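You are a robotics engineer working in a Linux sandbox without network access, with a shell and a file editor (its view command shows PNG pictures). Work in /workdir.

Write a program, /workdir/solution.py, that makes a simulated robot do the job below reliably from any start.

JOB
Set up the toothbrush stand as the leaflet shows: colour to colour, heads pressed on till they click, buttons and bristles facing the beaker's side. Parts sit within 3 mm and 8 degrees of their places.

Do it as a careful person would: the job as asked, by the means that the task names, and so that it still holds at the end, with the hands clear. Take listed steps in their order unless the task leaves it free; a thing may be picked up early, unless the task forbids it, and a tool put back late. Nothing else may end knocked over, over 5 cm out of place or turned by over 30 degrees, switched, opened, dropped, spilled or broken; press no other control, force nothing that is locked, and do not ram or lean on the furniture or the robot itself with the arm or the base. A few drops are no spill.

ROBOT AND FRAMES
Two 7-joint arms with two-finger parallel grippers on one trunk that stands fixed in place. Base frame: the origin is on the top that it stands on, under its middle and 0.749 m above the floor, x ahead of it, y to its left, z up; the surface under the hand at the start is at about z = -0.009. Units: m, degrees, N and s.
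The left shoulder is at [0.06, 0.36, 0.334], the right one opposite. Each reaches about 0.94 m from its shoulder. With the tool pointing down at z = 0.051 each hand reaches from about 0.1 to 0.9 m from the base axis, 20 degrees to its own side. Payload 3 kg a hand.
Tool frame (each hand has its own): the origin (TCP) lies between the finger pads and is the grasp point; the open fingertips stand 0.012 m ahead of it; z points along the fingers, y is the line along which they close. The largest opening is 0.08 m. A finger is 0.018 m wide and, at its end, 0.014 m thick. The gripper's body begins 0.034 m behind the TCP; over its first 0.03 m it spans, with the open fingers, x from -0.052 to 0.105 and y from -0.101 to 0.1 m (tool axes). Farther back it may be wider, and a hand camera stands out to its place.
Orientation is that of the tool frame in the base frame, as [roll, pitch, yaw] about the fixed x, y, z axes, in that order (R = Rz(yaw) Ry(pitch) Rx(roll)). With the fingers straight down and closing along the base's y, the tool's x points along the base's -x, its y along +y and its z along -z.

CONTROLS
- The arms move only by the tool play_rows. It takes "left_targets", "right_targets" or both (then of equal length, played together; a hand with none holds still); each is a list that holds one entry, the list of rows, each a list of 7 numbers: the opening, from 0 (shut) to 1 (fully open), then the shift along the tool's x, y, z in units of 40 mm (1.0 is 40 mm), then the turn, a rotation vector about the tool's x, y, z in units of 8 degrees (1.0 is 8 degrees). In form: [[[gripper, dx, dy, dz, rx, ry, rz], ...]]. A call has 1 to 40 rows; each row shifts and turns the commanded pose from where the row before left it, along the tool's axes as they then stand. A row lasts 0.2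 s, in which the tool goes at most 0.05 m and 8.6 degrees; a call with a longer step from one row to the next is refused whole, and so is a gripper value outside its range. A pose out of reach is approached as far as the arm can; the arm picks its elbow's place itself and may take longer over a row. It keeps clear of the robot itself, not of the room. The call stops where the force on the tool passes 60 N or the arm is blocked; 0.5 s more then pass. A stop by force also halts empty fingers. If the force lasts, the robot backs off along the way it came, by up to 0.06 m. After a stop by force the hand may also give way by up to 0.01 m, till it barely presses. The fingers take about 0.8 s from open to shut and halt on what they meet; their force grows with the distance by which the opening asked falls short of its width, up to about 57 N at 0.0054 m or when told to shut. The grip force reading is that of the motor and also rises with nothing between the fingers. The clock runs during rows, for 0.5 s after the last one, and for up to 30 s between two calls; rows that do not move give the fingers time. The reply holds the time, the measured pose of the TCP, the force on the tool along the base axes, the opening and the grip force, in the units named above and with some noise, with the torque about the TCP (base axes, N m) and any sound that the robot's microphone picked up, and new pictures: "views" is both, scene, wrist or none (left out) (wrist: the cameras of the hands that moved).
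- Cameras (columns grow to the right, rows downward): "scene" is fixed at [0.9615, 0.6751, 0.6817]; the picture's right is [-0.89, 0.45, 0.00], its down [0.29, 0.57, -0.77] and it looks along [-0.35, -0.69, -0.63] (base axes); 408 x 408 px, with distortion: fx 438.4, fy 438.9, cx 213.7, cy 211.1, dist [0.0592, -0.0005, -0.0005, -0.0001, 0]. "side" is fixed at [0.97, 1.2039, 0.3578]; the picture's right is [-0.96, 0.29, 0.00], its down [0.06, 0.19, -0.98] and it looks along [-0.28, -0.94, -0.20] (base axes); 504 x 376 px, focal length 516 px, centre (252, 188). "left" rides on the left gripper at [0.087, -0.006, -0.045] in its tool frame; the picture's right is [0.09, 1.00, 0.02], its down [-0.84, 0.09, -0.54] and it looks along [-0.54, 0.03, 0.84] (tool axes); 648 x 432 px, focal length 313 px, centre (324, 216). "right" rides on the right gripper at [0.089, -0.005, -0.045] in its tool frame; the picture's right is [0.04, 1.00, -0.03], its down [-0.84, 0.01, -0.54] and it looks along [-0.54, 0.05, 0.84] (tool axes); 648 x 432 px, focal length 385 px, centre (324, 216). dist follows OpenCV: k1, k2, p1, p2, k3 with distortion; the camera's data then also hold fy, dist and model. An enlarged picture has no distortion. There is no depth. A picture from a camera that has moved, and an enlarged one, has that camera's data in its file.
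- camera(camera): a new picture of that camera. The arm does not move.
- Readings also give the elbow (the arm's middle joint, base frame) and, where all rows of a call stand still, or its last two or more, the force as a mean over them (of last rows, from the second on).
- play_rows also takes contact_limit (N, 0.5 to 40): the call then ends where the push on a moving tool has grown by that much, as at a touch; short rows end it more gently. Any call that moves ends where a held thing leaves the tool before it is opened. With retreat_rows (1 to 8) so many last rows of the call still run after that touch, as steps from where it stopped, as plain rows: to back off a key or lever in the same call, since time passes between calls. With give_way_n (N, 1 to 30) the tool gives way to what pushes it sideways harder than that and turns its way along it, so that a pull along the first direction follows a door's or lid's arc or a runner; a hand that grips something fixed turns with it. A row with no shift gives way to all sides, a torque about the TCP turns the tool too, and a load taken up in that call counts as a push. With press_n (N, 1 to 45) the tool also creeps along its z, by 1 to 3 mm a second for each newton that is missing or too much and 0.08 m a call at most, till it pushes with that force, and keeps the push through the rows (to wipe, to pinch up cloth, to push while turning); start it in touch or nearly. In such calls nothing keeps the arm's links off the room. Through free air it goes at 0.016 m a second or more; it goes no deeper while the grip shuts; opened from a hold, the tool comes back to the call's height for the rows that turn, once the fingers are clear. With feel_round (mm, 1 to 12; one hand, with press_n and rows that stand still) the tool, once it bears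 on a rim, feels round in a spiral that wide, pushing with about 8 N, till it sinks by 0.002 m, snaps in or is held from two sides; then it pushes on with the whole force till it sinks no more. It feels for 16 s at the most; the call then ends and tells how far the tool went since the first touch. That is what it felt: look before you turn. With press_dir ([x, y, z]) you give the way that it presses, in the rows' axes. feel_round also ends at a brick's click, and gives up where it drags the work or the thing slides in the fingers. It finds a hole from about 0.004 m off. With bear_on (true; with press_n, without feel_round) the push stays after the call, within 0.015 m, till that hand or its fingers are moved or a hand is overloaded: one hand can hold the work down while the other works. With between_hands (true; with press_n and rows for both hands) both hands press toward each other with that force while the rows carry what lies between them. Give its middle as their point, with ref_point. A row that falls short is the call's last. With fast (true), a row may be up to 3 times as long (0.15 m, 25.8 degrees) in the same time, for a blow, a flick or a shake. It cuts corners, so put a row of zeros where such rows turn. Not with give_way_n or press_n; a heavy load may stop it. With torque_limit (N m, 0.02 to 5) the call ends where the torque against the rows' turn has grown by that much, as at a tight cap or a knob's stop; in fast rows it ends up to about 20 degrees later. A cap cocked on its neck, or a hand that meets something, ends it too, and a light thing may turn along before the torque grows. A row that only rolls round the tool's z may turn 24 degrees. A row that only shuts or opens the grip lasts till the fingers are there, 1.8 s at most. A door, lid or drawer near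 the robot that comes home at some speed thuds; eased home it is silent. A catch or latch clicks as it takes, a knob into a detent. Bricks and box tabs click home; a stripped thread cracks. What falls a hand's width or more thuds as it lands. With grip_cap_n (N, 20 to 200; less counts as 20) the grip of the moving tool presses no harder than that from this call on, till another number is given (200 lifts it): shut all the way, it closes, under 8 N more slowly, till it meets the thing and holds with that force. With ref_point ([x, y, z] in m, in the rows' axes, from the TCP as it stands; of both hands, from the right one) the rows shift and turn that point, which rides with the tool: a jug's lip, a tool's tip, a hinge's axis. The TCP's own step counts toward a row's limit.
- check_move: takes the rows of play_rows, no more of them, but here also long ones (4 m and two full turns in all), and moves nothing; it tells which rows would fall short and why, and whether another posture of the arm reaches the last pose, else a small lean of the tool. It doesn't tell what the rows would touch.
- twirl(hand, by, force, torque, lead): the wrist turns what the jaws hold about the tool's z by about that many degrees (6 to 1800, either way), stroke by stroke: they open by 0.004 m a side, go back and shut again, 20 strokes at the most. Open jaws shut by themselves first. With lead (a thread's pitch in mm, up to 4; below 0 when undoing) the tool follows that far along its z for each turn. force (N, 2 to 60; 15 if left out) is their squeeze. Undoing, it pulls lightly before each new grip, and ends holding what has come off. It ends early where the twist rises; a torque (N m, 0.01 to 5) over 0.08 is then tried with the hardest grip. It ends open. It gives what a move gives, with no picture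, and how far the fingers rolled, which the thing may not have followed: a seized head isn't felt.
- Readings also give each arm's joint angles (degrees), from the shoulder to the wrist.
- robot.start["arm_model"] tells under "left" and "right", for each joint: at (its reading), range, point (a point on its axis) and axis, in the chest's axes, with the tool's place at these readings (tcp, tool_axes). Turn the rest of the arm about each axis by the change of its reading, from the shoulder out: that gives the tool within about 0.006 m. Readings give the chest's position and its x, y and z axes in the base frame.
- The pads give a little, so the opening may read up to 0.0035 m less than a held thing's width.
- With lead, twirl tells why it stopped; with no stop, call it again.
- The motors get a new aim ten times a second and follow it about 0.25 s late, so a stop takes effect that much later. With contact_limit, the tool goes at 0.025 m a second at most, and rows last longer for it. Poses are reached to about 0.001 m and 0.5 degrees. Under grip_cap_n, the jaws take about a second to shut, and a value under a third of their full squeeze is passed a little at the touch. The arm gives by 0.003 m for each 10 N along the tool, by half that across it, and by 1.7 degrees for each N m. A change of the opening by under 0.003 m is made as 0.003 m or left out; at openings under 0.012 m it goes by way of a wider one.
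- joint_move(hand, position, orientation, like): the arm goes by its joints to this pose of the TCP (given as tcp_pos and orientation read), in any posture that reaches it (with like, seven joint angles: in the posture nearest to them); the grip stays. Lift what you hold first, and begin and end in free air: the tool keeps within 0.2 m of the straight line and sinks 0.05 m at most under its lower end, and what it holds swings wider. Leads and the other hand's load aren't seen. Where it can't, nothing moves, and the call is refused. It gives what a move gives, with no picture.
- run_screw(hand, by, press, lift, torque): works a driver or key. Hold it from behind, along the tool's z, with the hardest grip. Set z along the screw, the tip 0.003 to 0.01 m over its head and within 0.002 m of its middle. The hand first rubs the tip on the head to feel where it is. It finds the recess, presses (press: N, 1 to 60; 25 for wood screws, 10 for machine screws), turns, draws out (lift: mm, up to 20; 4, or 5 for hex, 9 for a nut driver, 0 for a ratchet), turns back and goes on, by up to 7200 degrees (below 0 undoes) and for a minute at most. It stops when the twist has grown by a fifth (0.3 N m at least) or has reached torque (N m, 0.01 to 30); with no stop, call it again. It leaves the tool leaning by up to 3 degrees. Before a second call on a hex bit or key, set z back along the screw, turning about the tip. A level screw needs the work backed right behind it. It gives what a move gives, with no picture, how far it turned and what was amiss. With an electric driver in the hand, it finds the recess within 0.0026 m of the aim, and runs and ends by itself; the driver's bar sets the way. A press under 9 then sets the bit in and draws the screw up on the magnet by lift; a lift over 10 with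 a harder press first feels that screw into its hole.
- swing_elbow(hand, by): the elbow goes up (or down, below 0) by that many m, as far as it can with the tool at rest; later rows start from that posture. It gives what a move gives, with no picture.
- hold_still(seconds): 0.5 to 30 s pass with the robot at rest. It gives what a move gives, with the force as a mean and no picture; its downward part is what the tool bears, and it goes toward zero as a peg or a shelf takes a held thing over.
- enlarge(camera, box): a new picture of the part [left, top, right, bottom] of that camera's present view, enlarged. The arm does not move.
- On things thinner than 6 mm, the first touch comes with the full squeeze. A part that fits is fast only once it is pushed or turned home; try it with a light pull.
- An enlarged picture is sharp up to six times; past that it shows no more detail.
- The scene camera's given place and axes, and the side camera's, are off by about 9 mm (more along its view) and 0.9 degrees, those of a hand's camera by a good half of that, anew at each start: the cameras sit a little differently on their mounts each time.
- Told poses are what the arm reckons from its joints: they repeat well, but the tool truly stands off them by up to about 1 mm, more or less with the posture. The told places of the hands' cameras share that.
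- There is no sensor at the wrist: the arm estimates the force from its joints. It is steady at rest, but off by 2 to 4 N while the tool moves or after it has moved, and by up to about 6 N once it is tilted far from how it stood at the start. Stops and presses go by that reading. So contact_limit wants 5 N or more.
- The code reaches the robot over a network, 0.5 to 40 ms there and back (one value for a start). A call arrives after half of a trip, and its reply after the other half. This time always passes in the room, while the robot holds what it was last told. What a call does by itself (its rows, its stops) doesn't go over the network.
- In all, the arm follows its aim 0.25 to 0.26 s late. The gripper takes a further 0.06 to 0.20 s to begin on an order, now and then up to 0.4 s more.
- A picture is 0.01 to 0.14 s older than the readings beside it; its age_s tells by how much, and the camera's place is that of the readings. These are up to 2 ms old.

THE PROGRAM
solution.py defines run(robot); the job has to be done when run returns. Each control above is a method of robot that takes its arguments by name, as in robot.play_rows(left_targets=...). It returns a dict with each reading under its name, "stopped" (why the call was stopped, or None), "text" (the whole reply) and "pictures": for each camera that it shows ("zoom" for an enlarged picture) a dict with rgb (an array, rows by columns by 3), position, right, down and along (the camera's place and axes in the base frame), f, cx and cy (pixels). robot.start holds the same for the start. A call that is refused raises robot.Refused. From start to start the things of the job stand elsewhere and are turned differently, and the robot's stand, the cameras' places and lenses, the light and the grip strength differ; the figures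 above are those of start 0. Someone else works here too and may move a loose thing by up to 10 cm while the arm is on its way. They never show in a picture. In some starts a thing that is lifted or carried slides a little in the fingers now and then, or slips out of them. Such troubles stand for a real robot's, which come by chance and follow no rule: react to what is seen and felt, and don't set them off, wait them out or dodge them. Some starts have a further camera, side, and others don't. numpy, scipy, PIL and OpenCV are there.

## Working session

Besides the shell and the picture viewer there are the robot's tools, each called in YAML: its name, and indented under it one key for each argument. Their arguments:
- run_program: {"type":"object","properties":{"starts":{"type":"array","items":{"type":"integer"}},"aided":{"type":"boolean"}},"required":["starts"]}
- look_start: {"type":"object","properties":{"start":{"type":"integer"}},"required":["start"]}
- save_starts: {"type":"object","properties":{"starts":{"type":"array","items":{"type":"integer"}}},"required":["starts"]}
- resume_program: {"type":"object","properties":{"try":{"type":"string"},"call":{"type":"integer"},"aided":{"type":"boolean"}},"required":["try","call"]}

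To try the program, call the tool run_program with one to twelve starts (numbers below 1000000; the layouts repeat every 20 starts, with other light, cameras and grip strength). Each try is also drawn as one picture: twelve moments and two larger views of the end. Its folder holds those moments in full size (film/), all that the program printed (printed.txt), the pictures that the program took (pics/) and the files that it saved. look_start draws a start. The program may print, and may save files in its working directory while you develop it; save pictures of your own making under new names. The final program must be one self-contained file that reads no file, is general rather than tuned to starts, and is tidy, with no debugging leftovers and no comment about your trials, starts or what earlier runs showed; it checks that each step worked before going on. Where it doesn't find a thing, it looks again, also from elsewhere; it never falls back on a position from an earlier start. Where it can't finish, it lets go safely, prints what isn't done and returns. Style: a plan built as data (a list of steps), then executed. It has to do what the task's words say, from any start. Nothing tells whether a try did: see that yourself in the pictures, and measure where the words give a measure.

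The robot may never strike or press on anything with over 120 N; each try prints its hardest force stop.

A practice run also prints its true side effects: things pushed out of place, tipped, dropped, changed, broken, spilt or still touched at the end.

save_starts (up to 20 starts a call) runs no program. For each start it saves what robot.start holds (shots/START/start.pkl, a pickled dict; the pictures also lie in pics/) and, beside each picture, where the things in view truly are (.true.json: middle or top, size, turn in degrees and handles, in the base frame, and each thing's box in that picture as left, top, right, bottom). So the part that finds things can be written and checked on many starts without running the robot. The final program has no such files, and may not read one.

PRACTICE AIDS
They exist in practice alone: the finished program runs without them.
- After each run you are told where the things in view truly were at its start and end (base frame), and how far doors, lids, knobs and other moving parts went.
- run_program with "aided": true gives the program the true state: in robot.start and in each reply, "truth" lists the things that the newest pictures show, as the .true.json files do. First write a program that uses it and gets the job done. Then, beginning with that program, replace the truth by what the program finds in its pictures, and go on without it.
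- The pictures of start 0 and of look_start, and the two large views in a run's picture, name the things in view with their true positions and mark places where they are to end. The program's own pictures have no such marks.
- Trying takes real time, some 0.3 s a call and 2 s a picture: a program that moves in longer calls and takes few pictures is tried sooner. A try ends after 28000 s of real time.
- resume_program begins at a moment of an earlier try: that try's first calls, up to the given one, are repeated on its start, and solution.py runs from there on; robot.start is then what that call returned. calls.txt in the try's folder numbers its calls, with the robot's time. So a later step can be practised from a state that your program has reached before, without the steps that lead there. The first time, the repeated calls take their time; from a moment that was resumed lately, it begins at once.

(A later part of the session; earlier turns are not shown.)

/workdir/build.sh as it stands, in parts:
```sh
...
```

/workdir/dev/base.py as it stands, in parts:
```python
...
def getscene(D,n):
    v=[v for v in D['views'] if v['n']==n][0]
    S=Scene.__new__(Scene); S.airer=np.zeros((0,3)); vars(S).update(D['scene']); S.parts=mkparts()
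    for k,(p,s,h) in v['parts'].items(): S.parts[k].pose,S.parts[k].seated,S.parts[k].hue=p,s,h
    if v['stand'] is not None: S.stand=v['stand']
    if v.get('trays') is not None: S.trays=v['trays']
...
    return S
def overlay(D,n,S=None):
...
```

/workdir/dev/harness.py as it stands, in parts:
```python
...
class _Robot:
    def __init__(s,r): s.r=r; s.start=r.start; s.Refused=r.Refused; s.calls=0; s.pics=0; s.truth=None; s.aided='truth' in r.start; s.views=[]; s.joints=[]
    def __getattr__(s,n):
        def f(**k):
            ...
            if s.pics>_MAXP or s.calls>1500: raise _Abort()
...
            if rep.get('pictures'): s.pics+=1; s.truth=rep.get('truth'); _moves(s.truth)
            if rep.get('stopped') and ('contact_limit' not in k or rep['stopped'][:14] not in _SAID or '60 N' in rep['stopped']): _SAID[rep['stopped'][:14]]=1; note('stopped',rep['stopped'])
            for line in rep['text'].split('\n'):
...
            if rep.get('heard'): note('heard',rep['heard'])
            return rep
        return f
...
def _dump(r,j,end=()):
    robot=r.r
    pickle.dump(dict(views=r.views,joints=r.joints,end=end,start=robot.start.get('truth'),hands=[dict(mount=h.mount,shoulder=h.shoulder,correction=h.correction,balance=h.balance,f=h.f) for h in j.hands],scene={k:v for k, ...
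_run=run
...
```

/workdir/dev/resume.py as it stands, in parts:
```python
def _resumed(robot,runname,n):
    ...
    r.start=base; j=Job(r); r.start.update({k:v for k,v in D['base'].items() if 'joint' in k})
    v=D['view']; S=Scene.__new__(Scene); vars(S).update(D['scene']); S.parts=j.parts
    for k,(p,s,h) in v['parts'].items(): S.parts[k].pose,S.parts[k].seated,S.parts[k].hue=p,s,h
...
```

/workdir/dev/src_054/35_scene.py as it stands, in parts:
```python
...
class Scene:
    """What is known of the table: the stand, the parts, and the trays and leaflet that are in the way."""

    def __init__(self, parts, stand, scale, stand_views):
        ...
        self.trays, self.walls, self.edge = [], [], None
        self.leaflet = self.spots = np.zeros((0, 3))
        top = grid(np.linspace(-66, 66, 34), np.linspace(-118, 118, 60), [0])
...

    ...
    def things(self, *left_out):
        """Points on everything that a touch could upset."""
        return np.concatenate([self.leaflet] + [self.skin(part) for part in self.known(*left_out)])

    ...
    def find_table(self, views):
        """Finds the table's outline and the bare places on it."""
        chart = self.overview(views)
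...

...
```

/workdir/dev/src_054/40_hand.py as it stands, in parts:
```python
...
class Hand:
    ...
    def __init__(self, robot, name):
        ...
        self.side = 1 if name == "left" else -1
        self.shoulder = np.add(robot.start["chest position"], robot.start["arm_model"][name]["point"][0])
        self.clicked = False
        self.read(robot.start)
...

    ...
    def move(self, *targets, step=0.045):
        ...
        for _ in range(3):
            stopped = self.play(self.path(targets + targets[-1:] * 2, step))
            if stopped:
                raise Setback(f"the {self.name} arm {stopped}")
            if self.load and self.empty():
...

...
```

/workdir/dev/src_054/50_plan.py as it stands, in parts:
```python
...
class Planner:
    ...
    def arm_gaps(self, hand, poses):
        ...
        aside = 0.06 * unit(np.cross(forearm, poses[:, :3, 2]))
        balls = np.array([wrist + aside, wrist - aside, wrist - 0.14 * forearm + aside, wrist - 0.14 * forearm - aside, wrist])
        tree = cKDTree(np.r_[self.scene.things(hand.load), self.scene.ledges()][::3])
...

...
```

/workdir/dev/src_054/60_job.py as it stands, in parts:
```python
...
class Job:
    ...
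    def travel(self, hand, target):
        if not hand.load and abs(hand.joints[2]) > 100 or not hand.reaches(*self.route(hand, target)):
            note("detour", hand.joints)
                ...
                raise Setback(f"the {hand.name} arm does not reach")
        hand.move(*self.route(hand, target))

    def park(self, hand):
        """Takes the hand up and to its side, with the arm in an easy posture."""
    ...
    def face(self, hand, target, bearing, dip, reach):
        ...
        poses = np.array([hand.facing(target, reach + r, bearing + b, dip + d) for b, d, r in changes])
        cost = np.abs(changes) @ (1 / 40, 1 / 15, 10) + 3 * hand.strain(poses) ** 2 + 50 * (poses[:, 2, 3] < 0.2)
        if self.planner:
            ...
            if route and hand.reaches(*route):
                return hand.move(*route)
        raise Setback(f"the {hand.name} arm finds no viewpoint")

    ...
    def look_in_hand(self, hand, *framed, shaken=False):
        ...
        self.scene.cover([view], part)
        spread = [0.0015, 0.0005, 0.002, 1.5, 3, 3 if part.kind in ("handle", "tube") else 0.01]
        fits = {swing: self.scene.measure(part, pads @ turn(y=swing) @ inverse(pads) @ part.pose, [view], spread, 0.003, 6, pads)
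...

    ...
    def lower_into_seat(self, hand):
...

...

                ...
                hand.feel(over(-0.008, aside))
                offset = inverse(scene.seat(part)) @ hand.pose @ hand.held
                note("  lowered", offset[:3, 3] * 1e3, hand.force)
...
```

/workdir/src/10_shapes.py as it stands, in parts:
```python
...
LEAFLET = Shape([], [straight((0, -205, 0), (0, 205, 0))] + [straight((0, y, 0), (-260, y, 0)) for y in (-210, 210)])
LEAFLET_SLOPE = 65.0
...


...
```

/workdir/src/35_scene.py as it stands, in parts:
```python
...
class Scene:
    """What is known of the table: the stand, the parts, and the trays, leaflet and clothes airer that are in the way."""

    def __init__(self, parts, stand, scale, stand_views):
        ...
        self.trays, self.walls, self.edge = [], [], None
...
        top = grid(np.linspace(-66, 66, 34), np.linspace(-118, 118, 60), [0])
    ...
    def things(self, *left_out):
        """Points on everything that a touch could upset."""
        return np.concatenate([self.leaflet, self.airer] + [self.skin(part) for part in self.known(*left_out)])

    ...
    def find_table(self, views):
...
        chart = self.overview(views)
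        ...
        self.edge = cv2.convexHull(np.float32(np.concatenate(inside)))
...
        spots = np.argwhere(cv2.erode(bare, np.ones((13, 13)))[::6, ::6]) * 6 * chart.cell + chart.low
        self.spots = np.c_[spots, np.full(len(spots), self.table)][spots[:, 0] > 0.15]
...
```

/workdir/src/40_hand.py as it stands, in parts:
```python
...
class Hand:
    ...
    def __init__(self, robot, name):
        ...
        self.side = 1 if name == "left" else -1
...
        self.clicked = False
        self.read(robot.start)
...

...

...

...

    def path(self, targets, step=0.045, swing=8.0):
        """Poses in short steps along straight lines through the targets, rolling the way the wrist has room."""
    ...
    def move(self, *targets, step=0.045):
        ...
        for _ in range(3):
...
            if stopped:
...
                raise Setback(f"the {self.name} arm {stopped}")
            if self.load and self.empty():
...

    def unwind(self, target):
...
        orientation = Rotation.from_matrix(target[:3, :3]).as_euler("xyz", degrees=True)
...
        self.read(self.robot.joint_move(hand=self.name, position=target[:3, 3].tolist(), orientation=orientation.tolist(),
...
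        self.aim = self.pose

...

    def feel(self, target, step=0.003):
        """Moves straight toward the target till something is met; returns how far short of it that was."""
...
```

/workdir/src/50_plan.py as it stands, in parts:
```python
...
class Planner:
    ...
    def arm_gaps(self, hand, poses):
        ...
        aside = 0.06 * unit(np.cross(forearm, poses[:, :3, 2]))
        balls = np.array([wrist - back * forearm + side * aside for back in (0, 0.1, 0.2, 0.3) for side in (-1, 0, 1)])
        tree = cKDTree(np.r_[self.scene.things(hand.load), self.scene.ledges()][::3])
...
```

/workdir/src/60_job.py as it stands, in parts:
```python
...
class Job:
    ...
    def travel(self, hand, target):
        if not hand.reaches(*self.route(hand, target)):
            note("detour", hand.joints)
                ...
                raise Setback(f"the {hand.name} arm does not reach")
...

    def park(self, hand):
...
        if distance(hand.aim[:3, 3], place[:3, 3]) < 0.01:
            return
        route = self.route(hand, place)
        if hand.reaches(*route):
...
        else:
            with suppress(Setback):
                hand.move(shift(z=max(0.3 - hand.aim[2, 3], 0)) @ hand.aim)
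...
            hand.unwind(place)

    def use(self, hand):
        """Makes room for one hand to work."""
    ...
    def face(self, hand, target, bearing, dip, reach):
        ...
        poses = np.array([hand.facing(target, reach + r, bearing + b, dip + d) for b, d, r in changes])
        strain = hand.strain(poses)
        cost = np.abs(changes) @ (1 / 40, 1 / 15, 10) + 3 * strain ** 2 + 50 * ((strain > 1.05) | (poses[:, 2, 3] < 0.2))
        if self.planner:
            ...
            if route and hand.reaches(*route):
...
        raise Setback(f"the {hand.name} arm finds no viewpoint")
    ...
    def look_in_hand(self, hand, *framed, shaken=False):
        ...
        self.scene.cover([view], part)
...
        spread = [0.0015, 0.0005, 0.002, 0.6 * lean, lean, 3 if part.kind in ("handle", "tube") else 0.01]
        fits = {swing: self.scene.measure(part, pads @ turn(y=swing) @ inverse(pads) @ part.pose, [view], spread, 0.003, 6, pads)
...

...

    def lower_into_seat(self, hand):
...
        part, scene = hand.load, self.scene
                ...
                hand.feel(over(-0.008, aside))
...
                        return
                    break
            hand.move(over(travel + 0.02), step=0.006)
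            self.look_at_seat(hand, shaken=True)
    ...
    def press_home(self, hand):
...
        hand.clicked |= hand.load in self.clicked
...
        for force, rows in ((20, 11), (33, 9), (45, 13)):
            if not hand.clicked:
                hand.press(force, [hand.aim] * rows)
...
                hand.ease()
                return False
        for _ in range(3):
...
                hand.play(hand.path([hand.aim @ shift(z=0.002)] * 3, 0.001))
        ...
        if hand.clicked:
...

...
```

View /tmp/o.png

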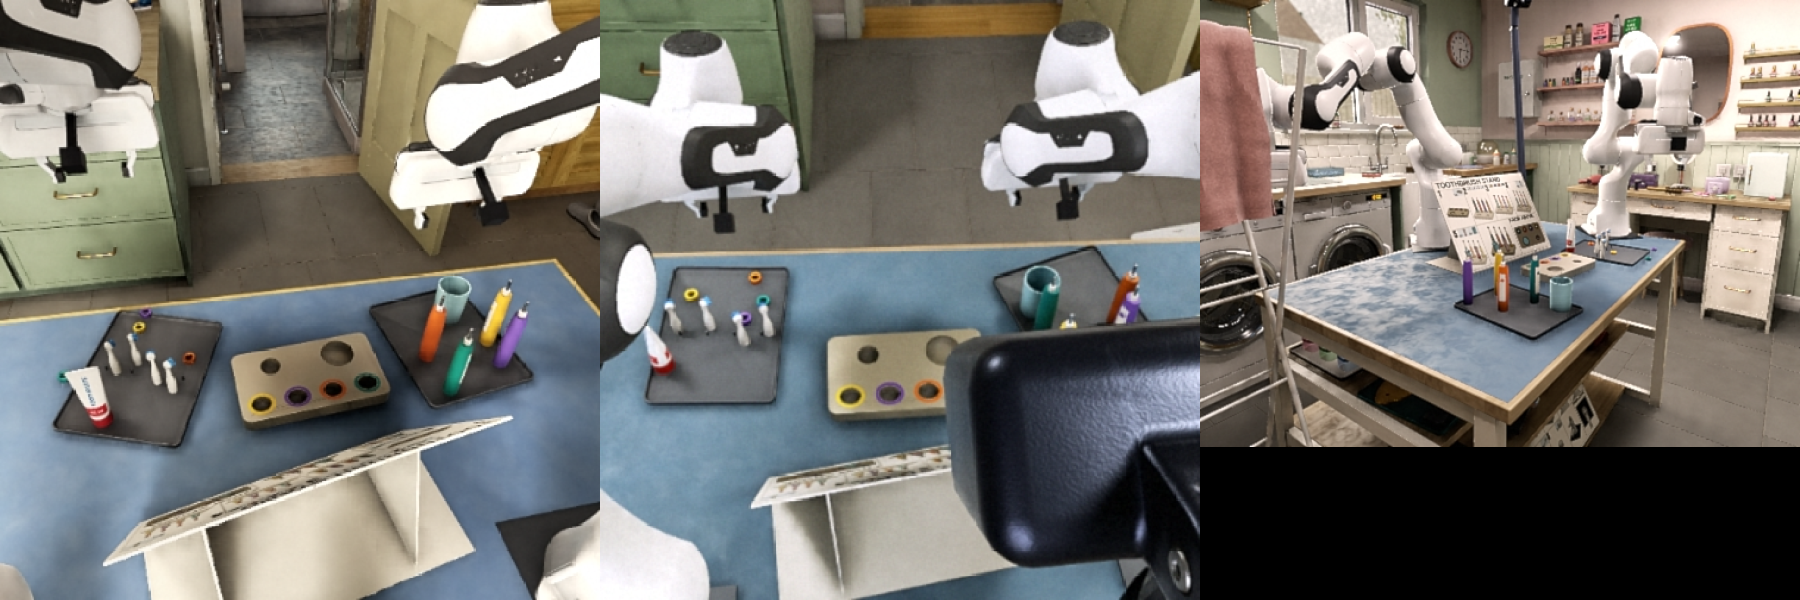

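```bash
cd /workdir && rm -rf dev/src_054 && cp -r src dev/src_054 && cat > /tmp/e.py <<'E'
exec(open('/workdir/dev/ed.py').read())
f='40_hand.py'
sub(f,'''        self.shoulder = np.add(robot.start["chest position"], robot.start["arm_model"][name]["point"][0])
''','''        self.chest, self.model = shift(*robot.start["chest position"]), robot.start["arm_model"][name]
        self.shoulder = carry(self.chest, self.model["point"][0])
''')
sub(f,'''    def path(self, targets, step=0.045, swing=8.0):''','''    def links(self, joints):
        """At some joint angles: a point on each joint's axis, the axes, and the tool's pose."""
        pose, points, axes = self.chest, [], []
        for angle, at, point, axis in zip(joints, *(np.array(self.model[key]) for key in ("at", "point", "axis"))):
            points.append(carry(pose, point))
            axes.append(pose[:3, :3] @ axis)
            pose = pose @ shift(*point) @ turn(*axis * (angle - at)) @ shift(*-point)
        return np.array(points), np.array(axes), pose @ frame(self.model["tcp"], np.transpose(self.model["tool_axes"]))

    def toward(self, joints, pose, free=1):
        """The joint angles after a step toward a pose with the least motion of the free joints, as the arm itself makes it."""
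        points, axes, tool = self.links(joints)
        jacobian = np.c_[np.cross(axes, tool[:3, 3] - points), axes].T * free
        change = np.linalg.pinv(jacobian) @ np.r_[np.degrees(pose - tool)[:3, 3], turn_of(pose @ inverse(tool))]
        return joints + change / max(np.abs(change).max() / 20, 1)

    def drift(self, joints):
        """0 with the elbow straight up, about 1 where it has swung aside by as much as the planner allows for."""
        shoulder, elbow, wrist = self.links(joints)[0][[0, 3, 4]]
        return max(abs((elbow - shoulder) @ unit(np.cross(UP, wrist - shoulder))) / 0.04, abs(joints[2]) / 50)

    def path(self, targets, step=0.045, swing=8.0):''')
between(f,'''    def unwind(self, target):''','''    def feel(''','''    def unwind(self, target):
        """Goes to the target by the joints, in the posture with the elbow straight up."""
        joints = np.r_[-self.side * heading(target[:3, 3] - self.shoulder), 0, 0, 120, 0, 60, self.posture(target)[3]]
        for _ in range(15):
            joints = self.toward(joints, target, np.arange(7) != 2)
        orientation = Rotation.from_matrix(target[:3, :3]).as_euler("xyz", degrees=True)
        note("  unwind", self.joints, joints)
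        self.read(self.robot.joint_move(hand=self.name, position=target[:3, 3].tolist(), orientation=orientation.tolist(),
                                        like=np.clip(joints, *np.transpose(self.model["range"])).tolist()))
        self.aim = self.pose

    def cruise(self, *route):
        """Follows a route; between its first and last leg, pauses to raise the elbow wherever that would drift aside."""
        poses = self.path(route)[1:]
        crossing = range(len(self.path(route[:1])) - 1, len(self.path(route[:-1])))
        joints, passed = self.joints, 0
        for index, pose in enumerate(poses):
            if index in crossing and self.drift(joints) > (0.3 if index == crossing[-1] and not self.load else 0.85):
                self.move(*poses[passed:index])
                with suppress(self.robot.Refused):
                    self.unwind(self.aim)
                joints, passed = self.joints, index
            joints = self.toward(joints, pose)
        self.move(*poses[passed:])

''')
sub(f,'''            stopped = self.play(self.path(targets + targets[-1:] * 2, step))
            if stopped:
''','''            poses = np.array(self.path(targets + targets[-1:] * 2, step))
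            stopped = self.play(poses)
            if stopped:
                if "blocked" in stopped:
                    reached = np.argmin(distance(poses[:, :3, 3], self.pose[:3, 3]) + turns_between(poses, self.pose) / 200)
                    self.play(self.path(poses[:reached][:-4:-1]))
''')
f='60_job.py'
sub(f,'''        if not hand.load and abs(hand.joints[2]) > 100 or not hand.reaches(*self.route(hand, target)):''','''        if not hand.reaches(*self.route(hand, target)):''')
sub(f,'''        hand.move(*self.route(hand, target))

    def park''','''        hand.cruise(*self.route(hand, target))

    def park''')
between(f,'''        """Takes the hand up and to its side''','''    def use(''','''        """Takes the hand up and to its side."""
        place = shift(0.5, 0.42 * hand.side, 0.55) @ TOOL_DOWN
        if distance(hand.aim[:3, 3], place[:3, 3]) < 0.01:
            return
        route = self.route(hand, place)
        if hand.reaches(*route):
            hand.cruise(*route)
        else:
            with suppress(Setback):
                hand.move(shift(z=max(0.3 - hand.aim[2, 3], 0)) @ hand.aim)
            note("park by joints", hand.joints)
            hand.unwind(place)

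''')
sub(f,'''3 * hand.strain(poses) ** 2 + 50 * (poses[:, 2, 3] < 0.2)''','''3 * strain ** 2 + 50 * ((strain > 1.05) | (poses[:, 2, 3] < 0.2))''')
sub(f,'''        cost = np.abs(changes) @''','''        strain = hand.strain(poses)
        cost = np.abs(changes) @''')
sub(f,'''                return hand.move(*route)''','''                return hand.cruise(*route)''')
sub(f,'''        spread = [0.0015, 0.0005, 0.002, 1.5, 3, 3 if''','''        lean = 1 if part.kind in ("handle", "head") and not shaken else 3
        spread = [0.0015, 0.0005, 0.002, 0.6 * lean, lean, 3 if''')
between(f,'''                offset = inverse(scene.seat(part)) @ hand.pose @ hand.held''','''            hand.move(over(travel + 0.02), step''','''                note("  lowered", (inverse(scene.seat(part)) @ hand.pose @ hand.held)[:3, 3] * 1e3, hand.force, "%.1f" % (travel * 1e3))
                if self.above_seat(hand) < entered:
                    if part.kind != "head" or self.press_home(hand):
                        return
                    break
''')
sub(f,'''    def lower_into_seat(self, hand):
        """Lines the held part up with its seat and lowers it till it rests there."""''','''    def above_seat(self, hand):
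        return (hand.pose @ hand.held - self.scene.seat(hand.load))[2, 3]

    def lower_into_seat(self, hand):
        """Lines the held part up with its seat and lowers it till it is home."""''')
between(f,'''        """Presses a head on, harder''','''    def set_down(''','''        """Presses a head on, harder and harder till it clicks; returns False if it only stands on the shaft's tip."""
        hand.clicked |= hand.load in self.clicked
        perched = max(self.above_seat(hand) - MM, 0.013)
        for force, rows in ((20, 11), (33, 9), (45, 13)):
            if not hand.clicked:
                hand.press(force, [hand.aim] * rows)
                note("  stage", force, "%.1f" % (self.above_seat(hand) * 1e3))
            if not hand.clicked and self.above_seat(hand) > perched:
                hand.ease()
                return False
        for _ in range(3):
            if not hand.clicked and self.above_seat(hand) > -3 * MM and hand.force[2] < 52:
                hand.play(hand.path([hand.aim @ shift(z=0.002)] * 3, 0.001))
        note("  pressed", hand.force[2], hand.clicked, (inverse(self.scene.seat(hand.load)) @ hand.pose @ hand.held)[:3, 3] * 1e3)
        if hand.clicked:
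            self.clicked.add(hand.load)
        hand.ease()
        return True

''')
sub(f,'''            self.straighten(hand)
        else:
            self.lift(hand)
            self.lower_into_seat(hand)
        if part.kind == "head":
            self.press_home(hand)
''','''            self.straighten(hand)
            self.press_home(hand)
        else:
            self.lift(hand)
            self.lower_into_seat(hand)
''')
f='35_scene.py'
sub(f,'''and the trays and leaflet that are in the way''','''and the trays, leaflet and clothes airer that are in the way''')
sub(f,'''self.leaflet = self.spots = np.zeros((0, 3))''','''self.leaflet = self.airer = self.spots = np.zeros((0, 3))''')
sub(f,'''np.concatenate([self.leaflet] + [self.skin''','''np.concatenate([self.leaflet, self.airer] + [self.skin''')
sub(f,'''"""Finds the table's outline and the bare places on it."""''','''"""Finds the table's outline and the bare places on it. The airer stands against the rear half of its right end."""''')
sub(f,'''        spots = np.argwhere(cv2.erode(bare''','''        corners = sorted(cv2.boxPoints(cv2.minAreaRect(self.edge)), key=lambda corner: corner @ self.stand[:2, 1])
        back, front = sorted(corners[:2], key=lambda corner: corner @ self.stand[:2, 0])
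        self.airer = carry(shift(*front, self.table) @ turn(z=heading(front - back)), AIRER)
        spots = np.argwhere(cv2.erode(bare''')
sub('10_shapes.py','''LEAFLET_SLOPE = 65.0
''','''LEAFLET_SLOPE = 65.0
# The clothes airer's side and front, from the table's front right corner.
AIRER = MM * np.r_[grid(range(-800, -380, 25), [-30], range(0, 560, 25)), grid([-400], range(-280, -30, 25), range(0, 560, 25))]
''')
f='50_plan.py'
sub(f,'''np.array([wrist + aside, wrist - aside, wrist - 0.14 * forearm + aside, wrist - 0.14 * forearm - aside, wrist])''','''np.array([wrist - back * forearm + side * aside for back in (0, 0.1, 0.2, 0.3) for side in (-1, 0, 1)])''')
f='../dev/harness.py'
sub(f,'''            if rep.get('heard'):''','''            for line in rep['text'].split('\\n'):
                if 'leant' in line or 'struck' in line: note('LEANT',line,rep.get('left_joint angles'),rep.get('right_joint angles'))
                elif n!='check_move' and not line.startswith(('left','right','chest','clock','stop')):
                    key=''.join(c for c in line if c.isalpha())[:25]
                    if key not in _SAID: _SAID[key]=1; note('TEXT',line[:200])
            if 'left_joint angles' in rep: s.joints.append((s.calls,n,rep['left_joint angles'],rep['right_joint angles']))
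            if rep.get('heard'):''')
sub(f,'s.views=[]','s.views=[]; s.joints=[]')
sub(f,'dict(views=r.views,','dict(views=r.views,joints=r.joints,')
sub(f,'''            rep=getattr(s.r,n)(**k)
''','''            try: rep=getattr(s.r,n)(**k)
            except s.Refused as e: note('REFUSED',n,e); raise
''')
sub('../dev/base.py','''S=Scene.__new__(Scene); vars''','''S=Scene.__new__(Scene); S.airer=np.zeros((0,3)); vars''')
sub('../dev/base.py','''    if v.get('trays') is not None: S.trays=v['trays']
''','''    if v.get('trays') is not None: S.trays=v['trays']
    if not len(S.airer):
        corners = sorted(cv2.boxPoints(cv2.minAreaRect(S.edge)), key=lambda corner: corner @ S.stand[:2, 1])
        back, front = sorted(corners[:2], key=lambda corner: corner @ S.stand[:2, 0])
        S.airer = carry(shift(*front, S.table) @ turn(z=heading(front - back)), AIRER)
''')
E
cat dev/ed.py; python3 /tmp/e.py; cat sm.sh; cat dev/plansim.py; cat src/30_search.py | sed -n 1,60p
```

```text
def sub(f,a,b,n=1):
    f='/workdir/src/'+f if not f.startswith('/') else f
    s=open(f).read(); assert s.count(a)==n,(f,a[:60],s.count(a)); open(f,'w').write(s.replace(a,b))
def between(f,a,b,new):
    f='/workdir/src/'+f if not f.startswith('/') else f
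    s=open(f).read(); assert s.count(a)==1,(f,a,s.count(a)); i=s.index(a); j=s.index(b,i+1) if b else len(s); open(f,'w').write(s[:i]+new+s[j:])
# summary of runs: sh sm.sh 014
for d in runs/$1_start*; do echo "== $d"; grep -h "SETBACK\|TRUTH\|JUDGE\|END\|Error\|resync\|detour\|unwind\|aside\|stopped\|lost\|thud" $d/log.txt | sed 's/toothbrush //;s/marker //;s/brush //;s/  */ /g' | cut -c1-${3:-150} | awk -v n=${2:-14} 'NR<=n||/JUDGE|END/'; done
exec(open('dev/base.py').read())
from multiprocessing import Pool
runs={}
for f in sorted(glob.glob('runs/0*_start*/data.pkl')):
    r=f.split('/')[1]
    if r[:3] in('015','016','026','031','041','042') or r[:3]>'042': runs[int(r.split('start')[1])%20]=r
def sim(run):
    try: D=load(run)
    except Exception as e: return run+' '+repr(e)
    n=[v['n'] for v in D['views'] if all(p[0] is not None for p in v['parts'].values())]
    if not n: return run+' incomplete'
    j=getjob(D,n[0]); S=j.scene; P=j.planner; out=[]
    for kind in('handle','ring','head','beaker','tube'):
        left=[p for p in S.parts.values() if p.kind==kind and not p.seated]
        while left:
            gs=[(P.grasp(p,P.seats(p)),p) for p in left]; g,p=min(gs,key=lambda x:x[0].cost if x[0] else 999)
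            out.append(kind[0]+kind[1]+('%s%.0f'%(g.hand.name[0].upper(),g.cost) if g else '--')); left.remove(p); p.pose=S.seat(p); p.seated=True
    return run+' '+' '.join(out)
with Pool(4) as pool:
    for s in pool.map(sim,[runs[k] for k in sorted(runs)]): print(s)


# ---------------------------------------------------------------- searching

class Chart:
    """What several views agree on, as level maps of each paint."""

    def __init__(self, views, low, high, cell):
        self.views, self.cell = views, cell
        self.low = np.array(low, float)
        self.counts = np.ceil((high - self.low) / cell).astype(int)
        self.clear = [np.float32(view.cover > 2) for view in views]
        self.paints, self.layers = {}, {}

    def layer(self, paint, z):
        key = paint, round(z / self.cell / 2)
        if paint not in self.paints:
            self.paints[paint] = [np.dstack([view.paint(paint) * clear, clear])
                                  for view, clear in zip(self.views, self.clear)]
        if key not in self.layers:
            plane = np.array([[0, self.cell, self.low[0]], [self.cell, 0, self.low[1]], [0, 0, z], [0, 0, 1]])
            total = 0
            for view, image in zip(self.views, self.paints[paint]):
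                lens = np.array([[view.f, 0, view.centre[0]], [0, view.f, view.centre[1]], [0, 0, 1]])
                total = total + cv2.warpPerspective(image, lens @ inverse(view.pose)[:3] @ plane,
                                                    tuple(int(n) for n in self.counts[::-1]),
                                                    flags=cv2.INTER_LINEAR | cv2.WARP_INVERSE_MAP)
            self.layers[key] = total[..., 0] / (total[..., 1] + 0.3)
        return self.layers[key]

    def find(self, looks, scale, placings, count, apart):
        """The best places for a pattern, as pairs (score, pose).

        looks are triples (paint, weight, points in mm); each placing is tried at every cell of the chart.
        """
        rows, columns = self.counts
        best, which = np.full((rows, columns), -9, np.float32), np.zeros((rows, columns), int)
        for k, placing in enumerate(placings):
            score = np.zeros_like(best)
            for paint, weight, points in looks:
                for x, y, z in carry(placing @ sized(scale), points):
                    i, j = round(x / self.cell), round(y / self.cell)
                    if abs(i) < rows and abs(j) < columns:
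                        seen = self.layer(paint, z)[max(i, 0):rows + min(i, 0), max(j, 0):columns + min(j, 0)]
                        score[max(-i, 0):rows - max(i, 0), max(-j, 0):columns - max(j, 0)] += weight / len(points) * seen
            which[score > best] = k
            best = np.maximum(best, score)
        best, found = cv2.GaussianBlur(best, (0, 0), 1.0), []
        for _ in range(count):
            i, j = np.unravel_index(np.argmax(best), best.shape)
            found.append((float(best[i, j]), shift(*self.low + np.array([i, j]) * self.cell) @ placings[which[i, j]]))
            cv2.circle(best, (int(j), int(i)), int(apart / self.cell), -9, -1)
        return found


def fit_stand(view, pose, scale, spread, reach, tries):
    x, share, _ = align_widely([view], STAND, lambda x, v: inverse(v.pose) @ pose @ nudge(x) @ sized(scale),
                               spread, reach, tries, 0.92)
    return pose @ nudge(x), share
```

```bash
cd /workdir && sed -i 's/resync\\|detour\\|unwind/resync\\|detour\\|LEANT\\|REFUSED\\|TEXT\\|by joints/' sm.sh && cat > dev/cruisesim.py <<'E'
exec(open('/workdir/dev/base.py').read())
np.set_printoptions(precision=1)
STAT=dict(sway=[],dev=[],n=0,err=[],roll=[],air=[])
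def move(h,*targets,step=.045):
    for p in h.path(targets)[1:]:
        h.joints=h.toward(h.toward(h.joints,p),p); P=h.links(h.joints)[0]
        STAT['sway'].append(abs((P[3]-P[0])@unit(np.cross(UP,P[4]-P[0])))*100)
        STAT['air'].append(TREE.query(np.r_[np.linspace(P[3],P[4],9),P,p[None,:3,3]])[0].min()*100)
    if len(targets): h.aim=h.pose=targets[-1]
Hand.move=move; Hand.read0=Hand.read
def jm(hand,position,orientation,like):
    h=J.hands[hand=='right']; like=np.array(like); T=h.links(like)[2]
    STAT['err'].append(distance(T[:3,3],position)*1e3+turns_between(T,h.aim)); STAT['roll'].append(abs(like[6]-h.posture(h.aim)[3]))
    STAT['dev'].append(max(distance(h.links(q)[2][:3,3],position) for q in np.linspace(h.joints,like,7))*1e3); STAT['n']+=bool(h.load)
    if STAT['err'][-1]>3 or STAT['dev'][-1]>15: print('   ',h.joints,like,STAT['err'][-1],STAT['dev'][-1])
    h.joints=like
for run in sys.argv[1:]:
    for k in STAT: STAT[k]=type(STAT[k])()
    D=load(run); Hand.read=Hand.read0; J=getjob(D,D['n0']+12); Hand.read=lambda *a:None; TREE=cKDTree(J.scene.airer)
    J.hands[0].robot.joint_move=jm
    for h in J.hands: h.aim=h.links(h.joints)[2]
    for v in D['views']:
        h=J.hands[v['hand']=='right']; J.use(h)
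        if np.abs(v['pose']-h.aim).max()>.02:
            r=J.planner.route(h,v['pose']); h.load=v['load']; h.cruise(*r); h.load=None
    print(run,'resets',len(STAT['dev']),'loaded',STAT['n'],'sway',np.percentile(STAT['sway'],[50,95,100]),'dev',np.percentile(STAT['dev'],[50,100]),'err %.1f roll %.1f airer %.1f'%(max(STAT['err']),max(STAT['roll']),min(STAT['air'])),J.scene.airer[-1]*100)
E
export OMP_NUM_THREADS=1; (python3 dev/cruisesim.py 052_start317 044_start296 042_start248 048_start310 044_start280 054_start318 > /tmp/c1 &  python3 dev/cruisesim.py 052_start285 054_start309 042_start253 044_start291 054_start301 041_start212 > /tmp/c2; wait); cat /tmp/c1 /tmp/c2; timeout 400 python3 dev/plansim.py
```

```text
052_start317 resets 39 loaded 2 sway [0.5 2.7 3.9] dev [1.3 4.6] err 0.0 roll 0.3 airer 14.5 [ 29.5 -59.   54. ]
044_start296 resets 52 loaded 0 sway [0.5 2.5 4.1] dev [1.2 3.6] err 0.0 roll 0.4 airer 16.6 [ 27.8 -63.1  54.4]
042_start248 resets 45 loaded 1 sway [0.4 2.6 3.9] dev [1.1 5.9] err 0.0 roll 1.1 airer 16.7 [ 34.9 -57.8  54.4]
048_start310 resets 101 loaded 2 sway [0.4 2.7 4. ] dev [1.1 5.5] err 0.0 roll 2.2 airer 27.2 [ 73.5 -64.1  54.4]
044_start280 resets 34 loaded 0 sway [0.5 2.7 4. ] dev [1.8 4.7] err 0.0 roll 0.5 airer 22.3 [ 27.6 -64.2  54.2]
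054_start318 resets 42 loaded 1 sway [0.5 2.6 3.9] dev [1.3 5. ] err 0.0 roll 1.4 airer 21.3 [ 34.4 -62.7  54.1]
052_start285 resets 34 loaded 1 sway [0.4 2.6 4.1] dev [1.2 8.2] err 0.0 roll 19.7 airer 16.5 [ 34.  -56.6  54.8]
054_start309 resets 74 loaded 0 sway [0.3 2.6 4.2] dev [1.  7.6] err 0.0 roll 1.0 airer 5.1 [ 38.  -58.4  54.9]
042_start253 resets 69 loaded 3 sway [0.5 3.  4. ] dev [1.3 5.2] err 0.0 roll 2.1 airer 23.4 [ 30.7 -62.7  54.6]
044_start291 resets 39 loaded 1 sway [0.5 2.4 3.8] dev [1.8 6.6] err 0.0 roll 1.6 airer 27.1 [ 70.  -69.2  54.3]
054_start301 resets 77 loaded 1 sway [0.5 2.5 4.2] dev [1.1 4.2] err 0.0 roll 2.0 airer 25.0 [ 28.2 -71.6  54.5]
041_start212 resets 47 loaded 3 sway [0.5 2.8 4.2] dev [1.  5.9] err 0.0 roll 2.7 airer 23.0 [ 33.4 -65.6  54.9]
044_start280 haR1 haR1 haR1 haR2 riL1 riL1 riL1 riL2 heL1 heL1 heL2 heL1 beR1 tuL1
054_start301 haR1 haR2 haR2 haR1 riL1 riL1 riL2 riL5 heL1 heL1 heL1 heL2 beR1 tuL1
031_start162 haR0 haR1 haR1 haR1 riL1 riL2 riL2 ri-- heL1 heL1 heL1 heL1 beR2 tuL1
048_start303 haR1 haR1 haR1 haR1 riL1 riL1 riL2 ri-- heL1 heL1 heR2 he-- beR1 tuL1
054_start304 haR1 haR2 haR2 haR3 riL1 riL1 riL1 riL3 heL1 heL1 heL1 heL2 beR1 tuL1
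052_start285 haR1 haR0 haR2 haR2 riL1 riL1 riL4 riL7 heL1 heL1 heL1 heL1 beR1 tuL1
053_start306 beR2 tuL1
041_start207 haR1 haR0 haR1 haR2 riL1 riL1 riL1 riR3 heL1 heL1 heL3 heL3 beR1 tuL1
042_start248 haR1 haR1 haR2 haR2 riL1 riL2 riL9 ri-- heL1 heL1 heL1 heL1 beR1 tuL2
054_start309 haR0 haR1 haR2 haR2 riL1 riL2 riL2 ri-- heL1 heL0 heL1 heL1 beR1 tuL1
048_start310 haR1 haR1 haR1 haR1 riL1 riR1 riL2 riL2 heL1 heR1 heR2 heR2 beR1 tuR2
044_start291 haR1 haR1 haR2 haR2 riR2 riL2 riL2 riL3 heL1 heL1 heR1 heR2 beR2 tuR1
041_start212 haR1 haR1 haR1 haR2 riL1 riL1 riL4 riL4 heL1 heL1 heL1 heL1 beR1 tuL1
042_start253 haR0 haR1 haR2 haR2 riL1 riL3 riL3 ri-- heL1 heL1 heL1 heL1 beR1 tuL1
054_start314 haR1 haR1 haR2 haR2 riL1 riL1 riL1 riL4 heL0 heL1 heL1 heL2 beR1 tuL1
042_start255 haR0 haR1 haR1 haR2 riL1 riL1 riR2 riL2 heL1 heL1 heL1 heL1 beR1 tuL1
044_start296 haR0 haR1 haR1 haR2 riL1 riL1 riL2 riL5 heL1 heL1 heL2 heL3 beR1 tuL1
054_start317 haR1 haR1 haR1 haR2 riL1 riL1 riL2 ri-- heL1 heL1 heL2 heL3 beR1 tuL1
054_start318 haR1 haR1 haR1 haR2 riL1 riL1 riL2 riL2 heL1 heL1 heL1 heL1 beR1 tuL2
044_start299 haR1 haR1 haR1 haR2 riL1 riL2 riL2 riL3 heL1 heL1 heL1 heL1 beR1 tuL1
```

```bash
cd /workdir && sh build.sh && wc -l solution.py src/*.py && cat sm.sh && ls
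```

```text
  2250 solution.py
    97 src/00_head.py
   202 src/10_shapes.py
    14 src/15_body.py
   206 src/20_vision.py
   115 src/30_search.py
   393 src/35_scene.py
   236 src/40_hand.py
   258 src/50_plan.py
   632 src/60_job.py
  4403 total
# summary of runs: sh sm.sh 014
for d in runs/$1_start*; do echo "== $d"; grep -h "SETBACK\|TRUTH\|JUDGE\|END\|Error\|resync\|detour\|LEANT\|REFUSED\|TEXT\|by joints\|aside\|stopped\|lost\|thud" $d/log.txt | sed 's/toothbrush //;s/marker //;s/brush //;s/  */ /g' | cut -c1-${3:-150} | awk -v n=${2:-14} 'NR<=n||/JUDGE|END/'; done
build.sh
dev
last.sh
lay.py
lg.sh
mont.py
pics
rl.sh
runs
shots
sm.sh
solution.py
src
start0
v
vl.py
```

```bash
cd /workdir && cat src/40_hand.py
```

```text
# ---------------------------------------------------------------- arms

TOOL_DOWN = frame(axes=np.diag([-1.0, 1.0, -1.0]))
FULL_OPENING, SHUT = 0.08, 0.004
FINGERTIP = 0.012


class Hand:
    """One arm with its gripper and camera."""

    def __init__(self, robot, name):
        self.robot, self.name = robot, name
        self.side = 1 if name == "left" else -1
        self.chest, self.model = shift(*robot.start["chest position"]), robot.start["arm_model"][name]
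        self.shoulder = carry(self.chest, self.model["point"][0])
        self.clicked = False
        self.read(robot.start)
        self.aim, self.opening = self.pose, self.width
        picture = robot.start["pictures"].get(name) or robot.camera(camera=name)["pictures"][name]
        first = View(picture)
        self.mount, self.f, self.size = inverse(self.pose) @ first.told, first.f, first.size
        self.correction, self.balance = np.eye(4), np.ones(3)
        self.load = self.held = self.release = None

    def read(self, reply):
        def own(key):
            return np.array(reply[f"{self.name}_{key}"])

        self.reply = reply
        self.pose = frame(own("tcp_pos"), Rotation.from_euler("xyz", own("orientation"), degrees=True).as_matrix())
        self.force, self.width, self.joints = own("force"), float(own("width")), own("joint angles")
        self.clicked |= any(sound in (reply.get("heard") or "") for sound in ("snap", "click"))

    def empty(self):
        return self.width < 2.5 * MM

    def posture(self, poses):
        """For tool poses, with the elbow up: the wrist's place, the forearm's direction, the wrist's bend and roll."""
        x, z, tip = (poses[..., :3, i] for i in (0, 2, 3))
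        forearm = usual = unit((tip - self.shoulder) * (1, 1, 0)) - 0.3 * UP
        for _ in range(6):
            outward = unit(across(forearm, z) * np.sign(dot(across(forearm, z), usual)) + 0.05 * across(usual, z))
            wrist = tip - 0.207 * z - 0.088 * outward - self.shoulder
            span = np.clip(np.linalg.norm(wrist, axis=-1, keepdims=True), 0.1, 0.719)
            at_wrist = np.arccos((span ** 2 + 0.3928 ** 2 - 0.3266 ** 2) / (2 * span * 0.3928))
            rise = np.arcsin(unit(wrist)[..., 2:]) - at_wrist - np.radians(12.1)
            forearm = unit(wrist * (1, 1, 0)) * np.cos(rise) + UP * np.sin(rise)
        bend = np.degrees(np.arctan2(dot(forearm, outward), dot(forearm, z)))[..., 0]
        roll = np.arctan2(dot(np.cross(outward, x), z), -dot(outward, x))[..., 0]
        return wrist + self.shoulder, forearm, bend, wrap(self.side * np.degrees(roll) + 45) - 45

    def strain(self, poses):
        """0 for easy poses, about 1 where the arm comes to the end of its reach or of a joint."""
        wrist, _, bend, roll = self.posture(poses)
        span = np.linalg.norm(wrist - self.shoulder, axis=-1)
        near = distance(poses[..., :2, 3] - 0.207 * poses[..., :2, 2], self.shoulder[:2])
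        return np.max([0 * span, (span - 0.62) / 0.08, (0.3 - span) / 0.09, (20 - bend) / 45,
                       (np.abs(roll + 45) - 120) / 35, (0.35 - near) / 0.075], 0)

    def links(self, joints):
        """At some joint angles: a point on each joint's axis, the axes, and the tool's pose."""
        pose, points, axes = self.chest, [], []
        for angle, at, point, axis in zip(joints, *(np.array(self.model[key]) for key in ("at", "point", "axis"))):
            points.append(carry(pose, point))
            axes.append(pose[:3, :3] @ axis)
            pose = pose @ shift(*point) @ turn(*axis * (angle - at)) @ shift(*-point)
        return np.array(points), np.array(axes), pose @ frame(self.model["tcp"], np.transpose(self.model["tool_axes"]))

    def toward(self, joints, pose, free=1):
        """The joint angles after a step toward a pose with the least motion of the free joints, as the arm itself makes it."""
        points, axes, tool = self.links(joints)
        jacobian = np.c_[np.cross(axes, tool[:3, 3] - points), axes].T * free
        change = np.linalg.pinv(jacobian) @ np.r_[np.degrees(pose - tool)[:3, 3], turn_of(pose @ inverse(tool))]
        return joints + change / max(np.abs(change).max() / 20, 1)

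    def drift(self, joints):
        """0 with the elbow straight up, about 1 where it has swung aside by as much as the planner allows for."""
        shoulder, elbow, wrist = self.links(joints)[0][[0, 3, 4]]
        return max(abs((elbow - shoulder) @ unit(np.cross(UP, wrist - shoulder))) / 0.04, abs(joints[2]) / 50)

    def path(self, targets, step=0.045, swing=8.0):
        """Poses in short steps along straight lines through the targets, rolling the way the wrist has room."""
        poses, roll = [self.aim], self.joints[6]
        for target in targets:
            start = poses[-1]
            change = inverse(start) @ target
            lean = unit(np.cross(UP, change[:3, 2])) * angle_between(UP, change[:3, 2])
            new_roll = self.posture(target)[3]
            expected = self.side * (roll - new_roll)
            twist = turn_of(turn(*-lean) @ change)[2]
            if abs(twist) > 10:
                twist = expected + wrap(twist - expected)
            count = int(max(np.linalg.norm(change[:3, 3]) / step, np.hypot(np.linalg.norm(lean), twist) / swing)) + 1
            poses += [start @ shift(*t * change[:3, 3]) @ turn(*t * lean) @ turn(z=t * twist)
                      for t in np.arange(1, count + 1) / count]
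            roll = new_roll
        return poses

    def rows(self, poses):
        changes = [inverse(a) @ b for a, b in zip(poses, poses[1:])]
        grip = np.clip(self.opening / FULL_OPENING, 0, 1)
        rows = [np.r_[grip, c[:3, 3] / 0.04, turn_of(c) / 8].tolist() for c in changes]
        return {f"{self.name}_targets": [rows]}

    def reaches(self, *targets):
        poses = self.path(targets, 0.1, 25)
        try:
            reply = self.robot.check_move(**self.rows(poses[:-1:len(poses) // 40 + 1] + poses[-1:]))
        except self.robot.Refused:
            return False
        return "fall short" not in reply["text"]

    def play(self, poses, **options):
        """Follows the poses; returns why the arm stopped early, if it did."""
        for first in range(0, len(poses) - 1, 40):
            batch = poses[first:first + 41]
            try:
                self.read(self.robot.play_rows(**self.rows(batch), **options))
            except self.robot.Refused as refusal:
                raise Setback(f"the {self.name} arm refused a move: {refusal}") from refusal
            self.aim = self.pose if self.reply["stopped"] else batch[-1]
            if self.reply["stopped"]:
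                return self.reply["stopped"]
        return None

    def move(self, *targets, step=0.045):
        """Moves through free air and comes to rest."""
        for _ in range(3):
            poses = np.array(self.path(targets + targets[-1:] * 2, step))
            stopped = self.play(poses)
            if stopped:
                if "blocked" in stopped:
                    reached = np.argmin(distance(poses[:, :3, 3], self.pose[:3, 3]) + turns_between(poses, self.pose) / 200)
                    self.play(self.path(poses[:reached][:-4:-1]))
                raise Setback(f"the {self.name} arm {stopped}")
            if self.load and self.empty():
                raise Setback(f"the {self.load} has slipped out")
            miss = inverse(self.aim) @ self.pose
            if np.linalg.norm(miss[:3, 3]) < 3 * MM and np.linalg.norm(turn_of(miss)) < 1.5:
                self.aim = self.aim @ nudge(0.3 * np.r_[miss[:3, 3], turn_of(miss)])
                return
            note("resync", miss[:3, 3] * 1e3, turn_of(miss), self.joints)
            self.aim, targets = self.pose, targets[-1:]
            if np.linalg.norm(miss[:3, 3]) > 0.04:
                break
        raise Setback(f"the {self.name} arm fell short")

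    def edge(self, *targets):
        """Moves slowly, for where the hand may be in touch with something."""
        self.play(self.path(targets, 0.002, 1.5))

    def unwind(self, target):
        """Goes to the target by the joints, in the posture with the elbow straight up."""
        joints = np.r_[-self.side * heading(target[:3, 3] - self.shoulder), 0, 0, 120, 0, 60, self.posture(target)[3]]
        for _ in range(15):
            joints = self.toward(joints, target, np.arange(7) != 2)
        orientation = Rotation.from_matrix(target[:3, :3]).as_euler("xyz", degrees=True)
        note("  unwind", self.joints, joints)
        self.read(self.robot.joint_move(hand=self.name, position=target[:3, 3].tolist(), orientation=orientation.tolist(),
                                        like=np.clip(joints, *np.transpose(self.model["range"])).tolist()))
        self.aim = self.pose

    def cruise(self, *route):
        """Follows a route; between its first and last leg, pauses to raise the elbow wherever that would drift aside."""
        poses = self.path(route)[1:]
        crossing = range(len(self.path(route[:1])) - 1, len(self.path(route[:-1])))
        joints, passed = self.joints, 0
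        for index, pose in enumerate(poses):
            if index in crossing and self.drift(joints) > (0.3 if index == crossing[-1] and not self.load else 0.85):
                self.move(*poses[passed:index])
                with suppress(self.robot.Refused):
                    self.unwind(self.aim)
                joints, passed = self.joints, index
            joints = self.toward(joints, pose)
        self.move(*poses[passed:])

    def feel(self, target, step=0.003):
        """Moves straight toward the target till something is met; returns how far short of it that was."""
        start = self.aim
        way = unit(target[:3, 3] - start[:3, 3])
        if not self.play(self.path([target], step), contact_limit=6.5):
            return 0.0
        short = (target[:3, 3] - self.pose[:3, 3]) @ way
        self.aim = shift(*-short * way) @ target
        return short

    def press(self, force, poses):
        """Pushes along the fingers with a force while following the poses."""
        self.play(poses, press_n=force)
        self.aim = self.aim @ shift(z=(inverse(self.aim) @ self.pose)[2, 3])

    def ease(self):
        self.press(2, [self.aim] * 9)

    def set_jaws(self, opening, **options):
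        self.opening = opening
        return self.play([self.aim] * 3, **options)

    def tune(self, correction, views, white):
        """Adopts the camera's true mounting, and balances its colours on points of the stand that its views show."""
        for view in views:
            view.pose = view.told @ correction
        colour = colour_at(views, white) / STAND_TINT
        self.correction, self.balance = correction, self.balance * colour[1] / colour
        for view in views:
            view.balance = self.balance

    def trim(self, aside):
        """Corrects the camera's place by how far aside it shows a thing that the fingers hold in their middle."""
        self.correction = inverse(self.mount) @ shift(y=-np.clip(0.4 * aside, -0.7 * MM, 0.7 * MM)) @ self.mount @ self.correction

    def camera_pose(self, pose=None):
        return (self.pose if pose is None else pose) @ self.mount @ self.correction

    def facing(self, target, distance, bearing, dip):
        """The tool pose from which the camera looks at the target along a bearing, dipping below the level."""
        eye = self.camera_pose(np.eye(4))
        pose = turn(z=bearing) @ turn(y=dip - 90 + angle_between(eye[:3, 2], UP)) @ TOOL_DOWN
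        return shift(*target - carry(pose @ eye, (0, 0, distance))) @ pose

    def picture(self, points=None, margin=0.0):
        """A picture enlarged so that it just holds the points and a margin round them."""
        low, span = np.zeros(2), self.size
        if points is not None:
            seen = carry(inverse(self.camera_pose()), np.reshape(points, (-1, 3)))
            depth = np.maximum(seen[:, 2:], 0.02)
            pixels = self.size / 2 + self.f * seen[:, :2] / depth
            first = np.clip((pixels - self.f * margin / depth).min(0), 0, self.size)
            last = np.clip((pixels + self.f * margin / depth).max(0), 0, self.size)
            span = np.ceil(self.size * max(1 / 6, *(last - first) / self.size))
            low = np.clip(np.round((first + last - span) / 2), 0, self.size - span)
        reply = self.robot.enlarge(camera=self.name, box=[int(v) for v in (*low, *low + span)])
        fingers = [carry(self.pose, corners_of(box + [[-MM], [MM]])) for box in hand_boxes(self.width)[:6]]
        return View(reply["pictures"]["zoom"], self.correction, fingers, self.balance)
```

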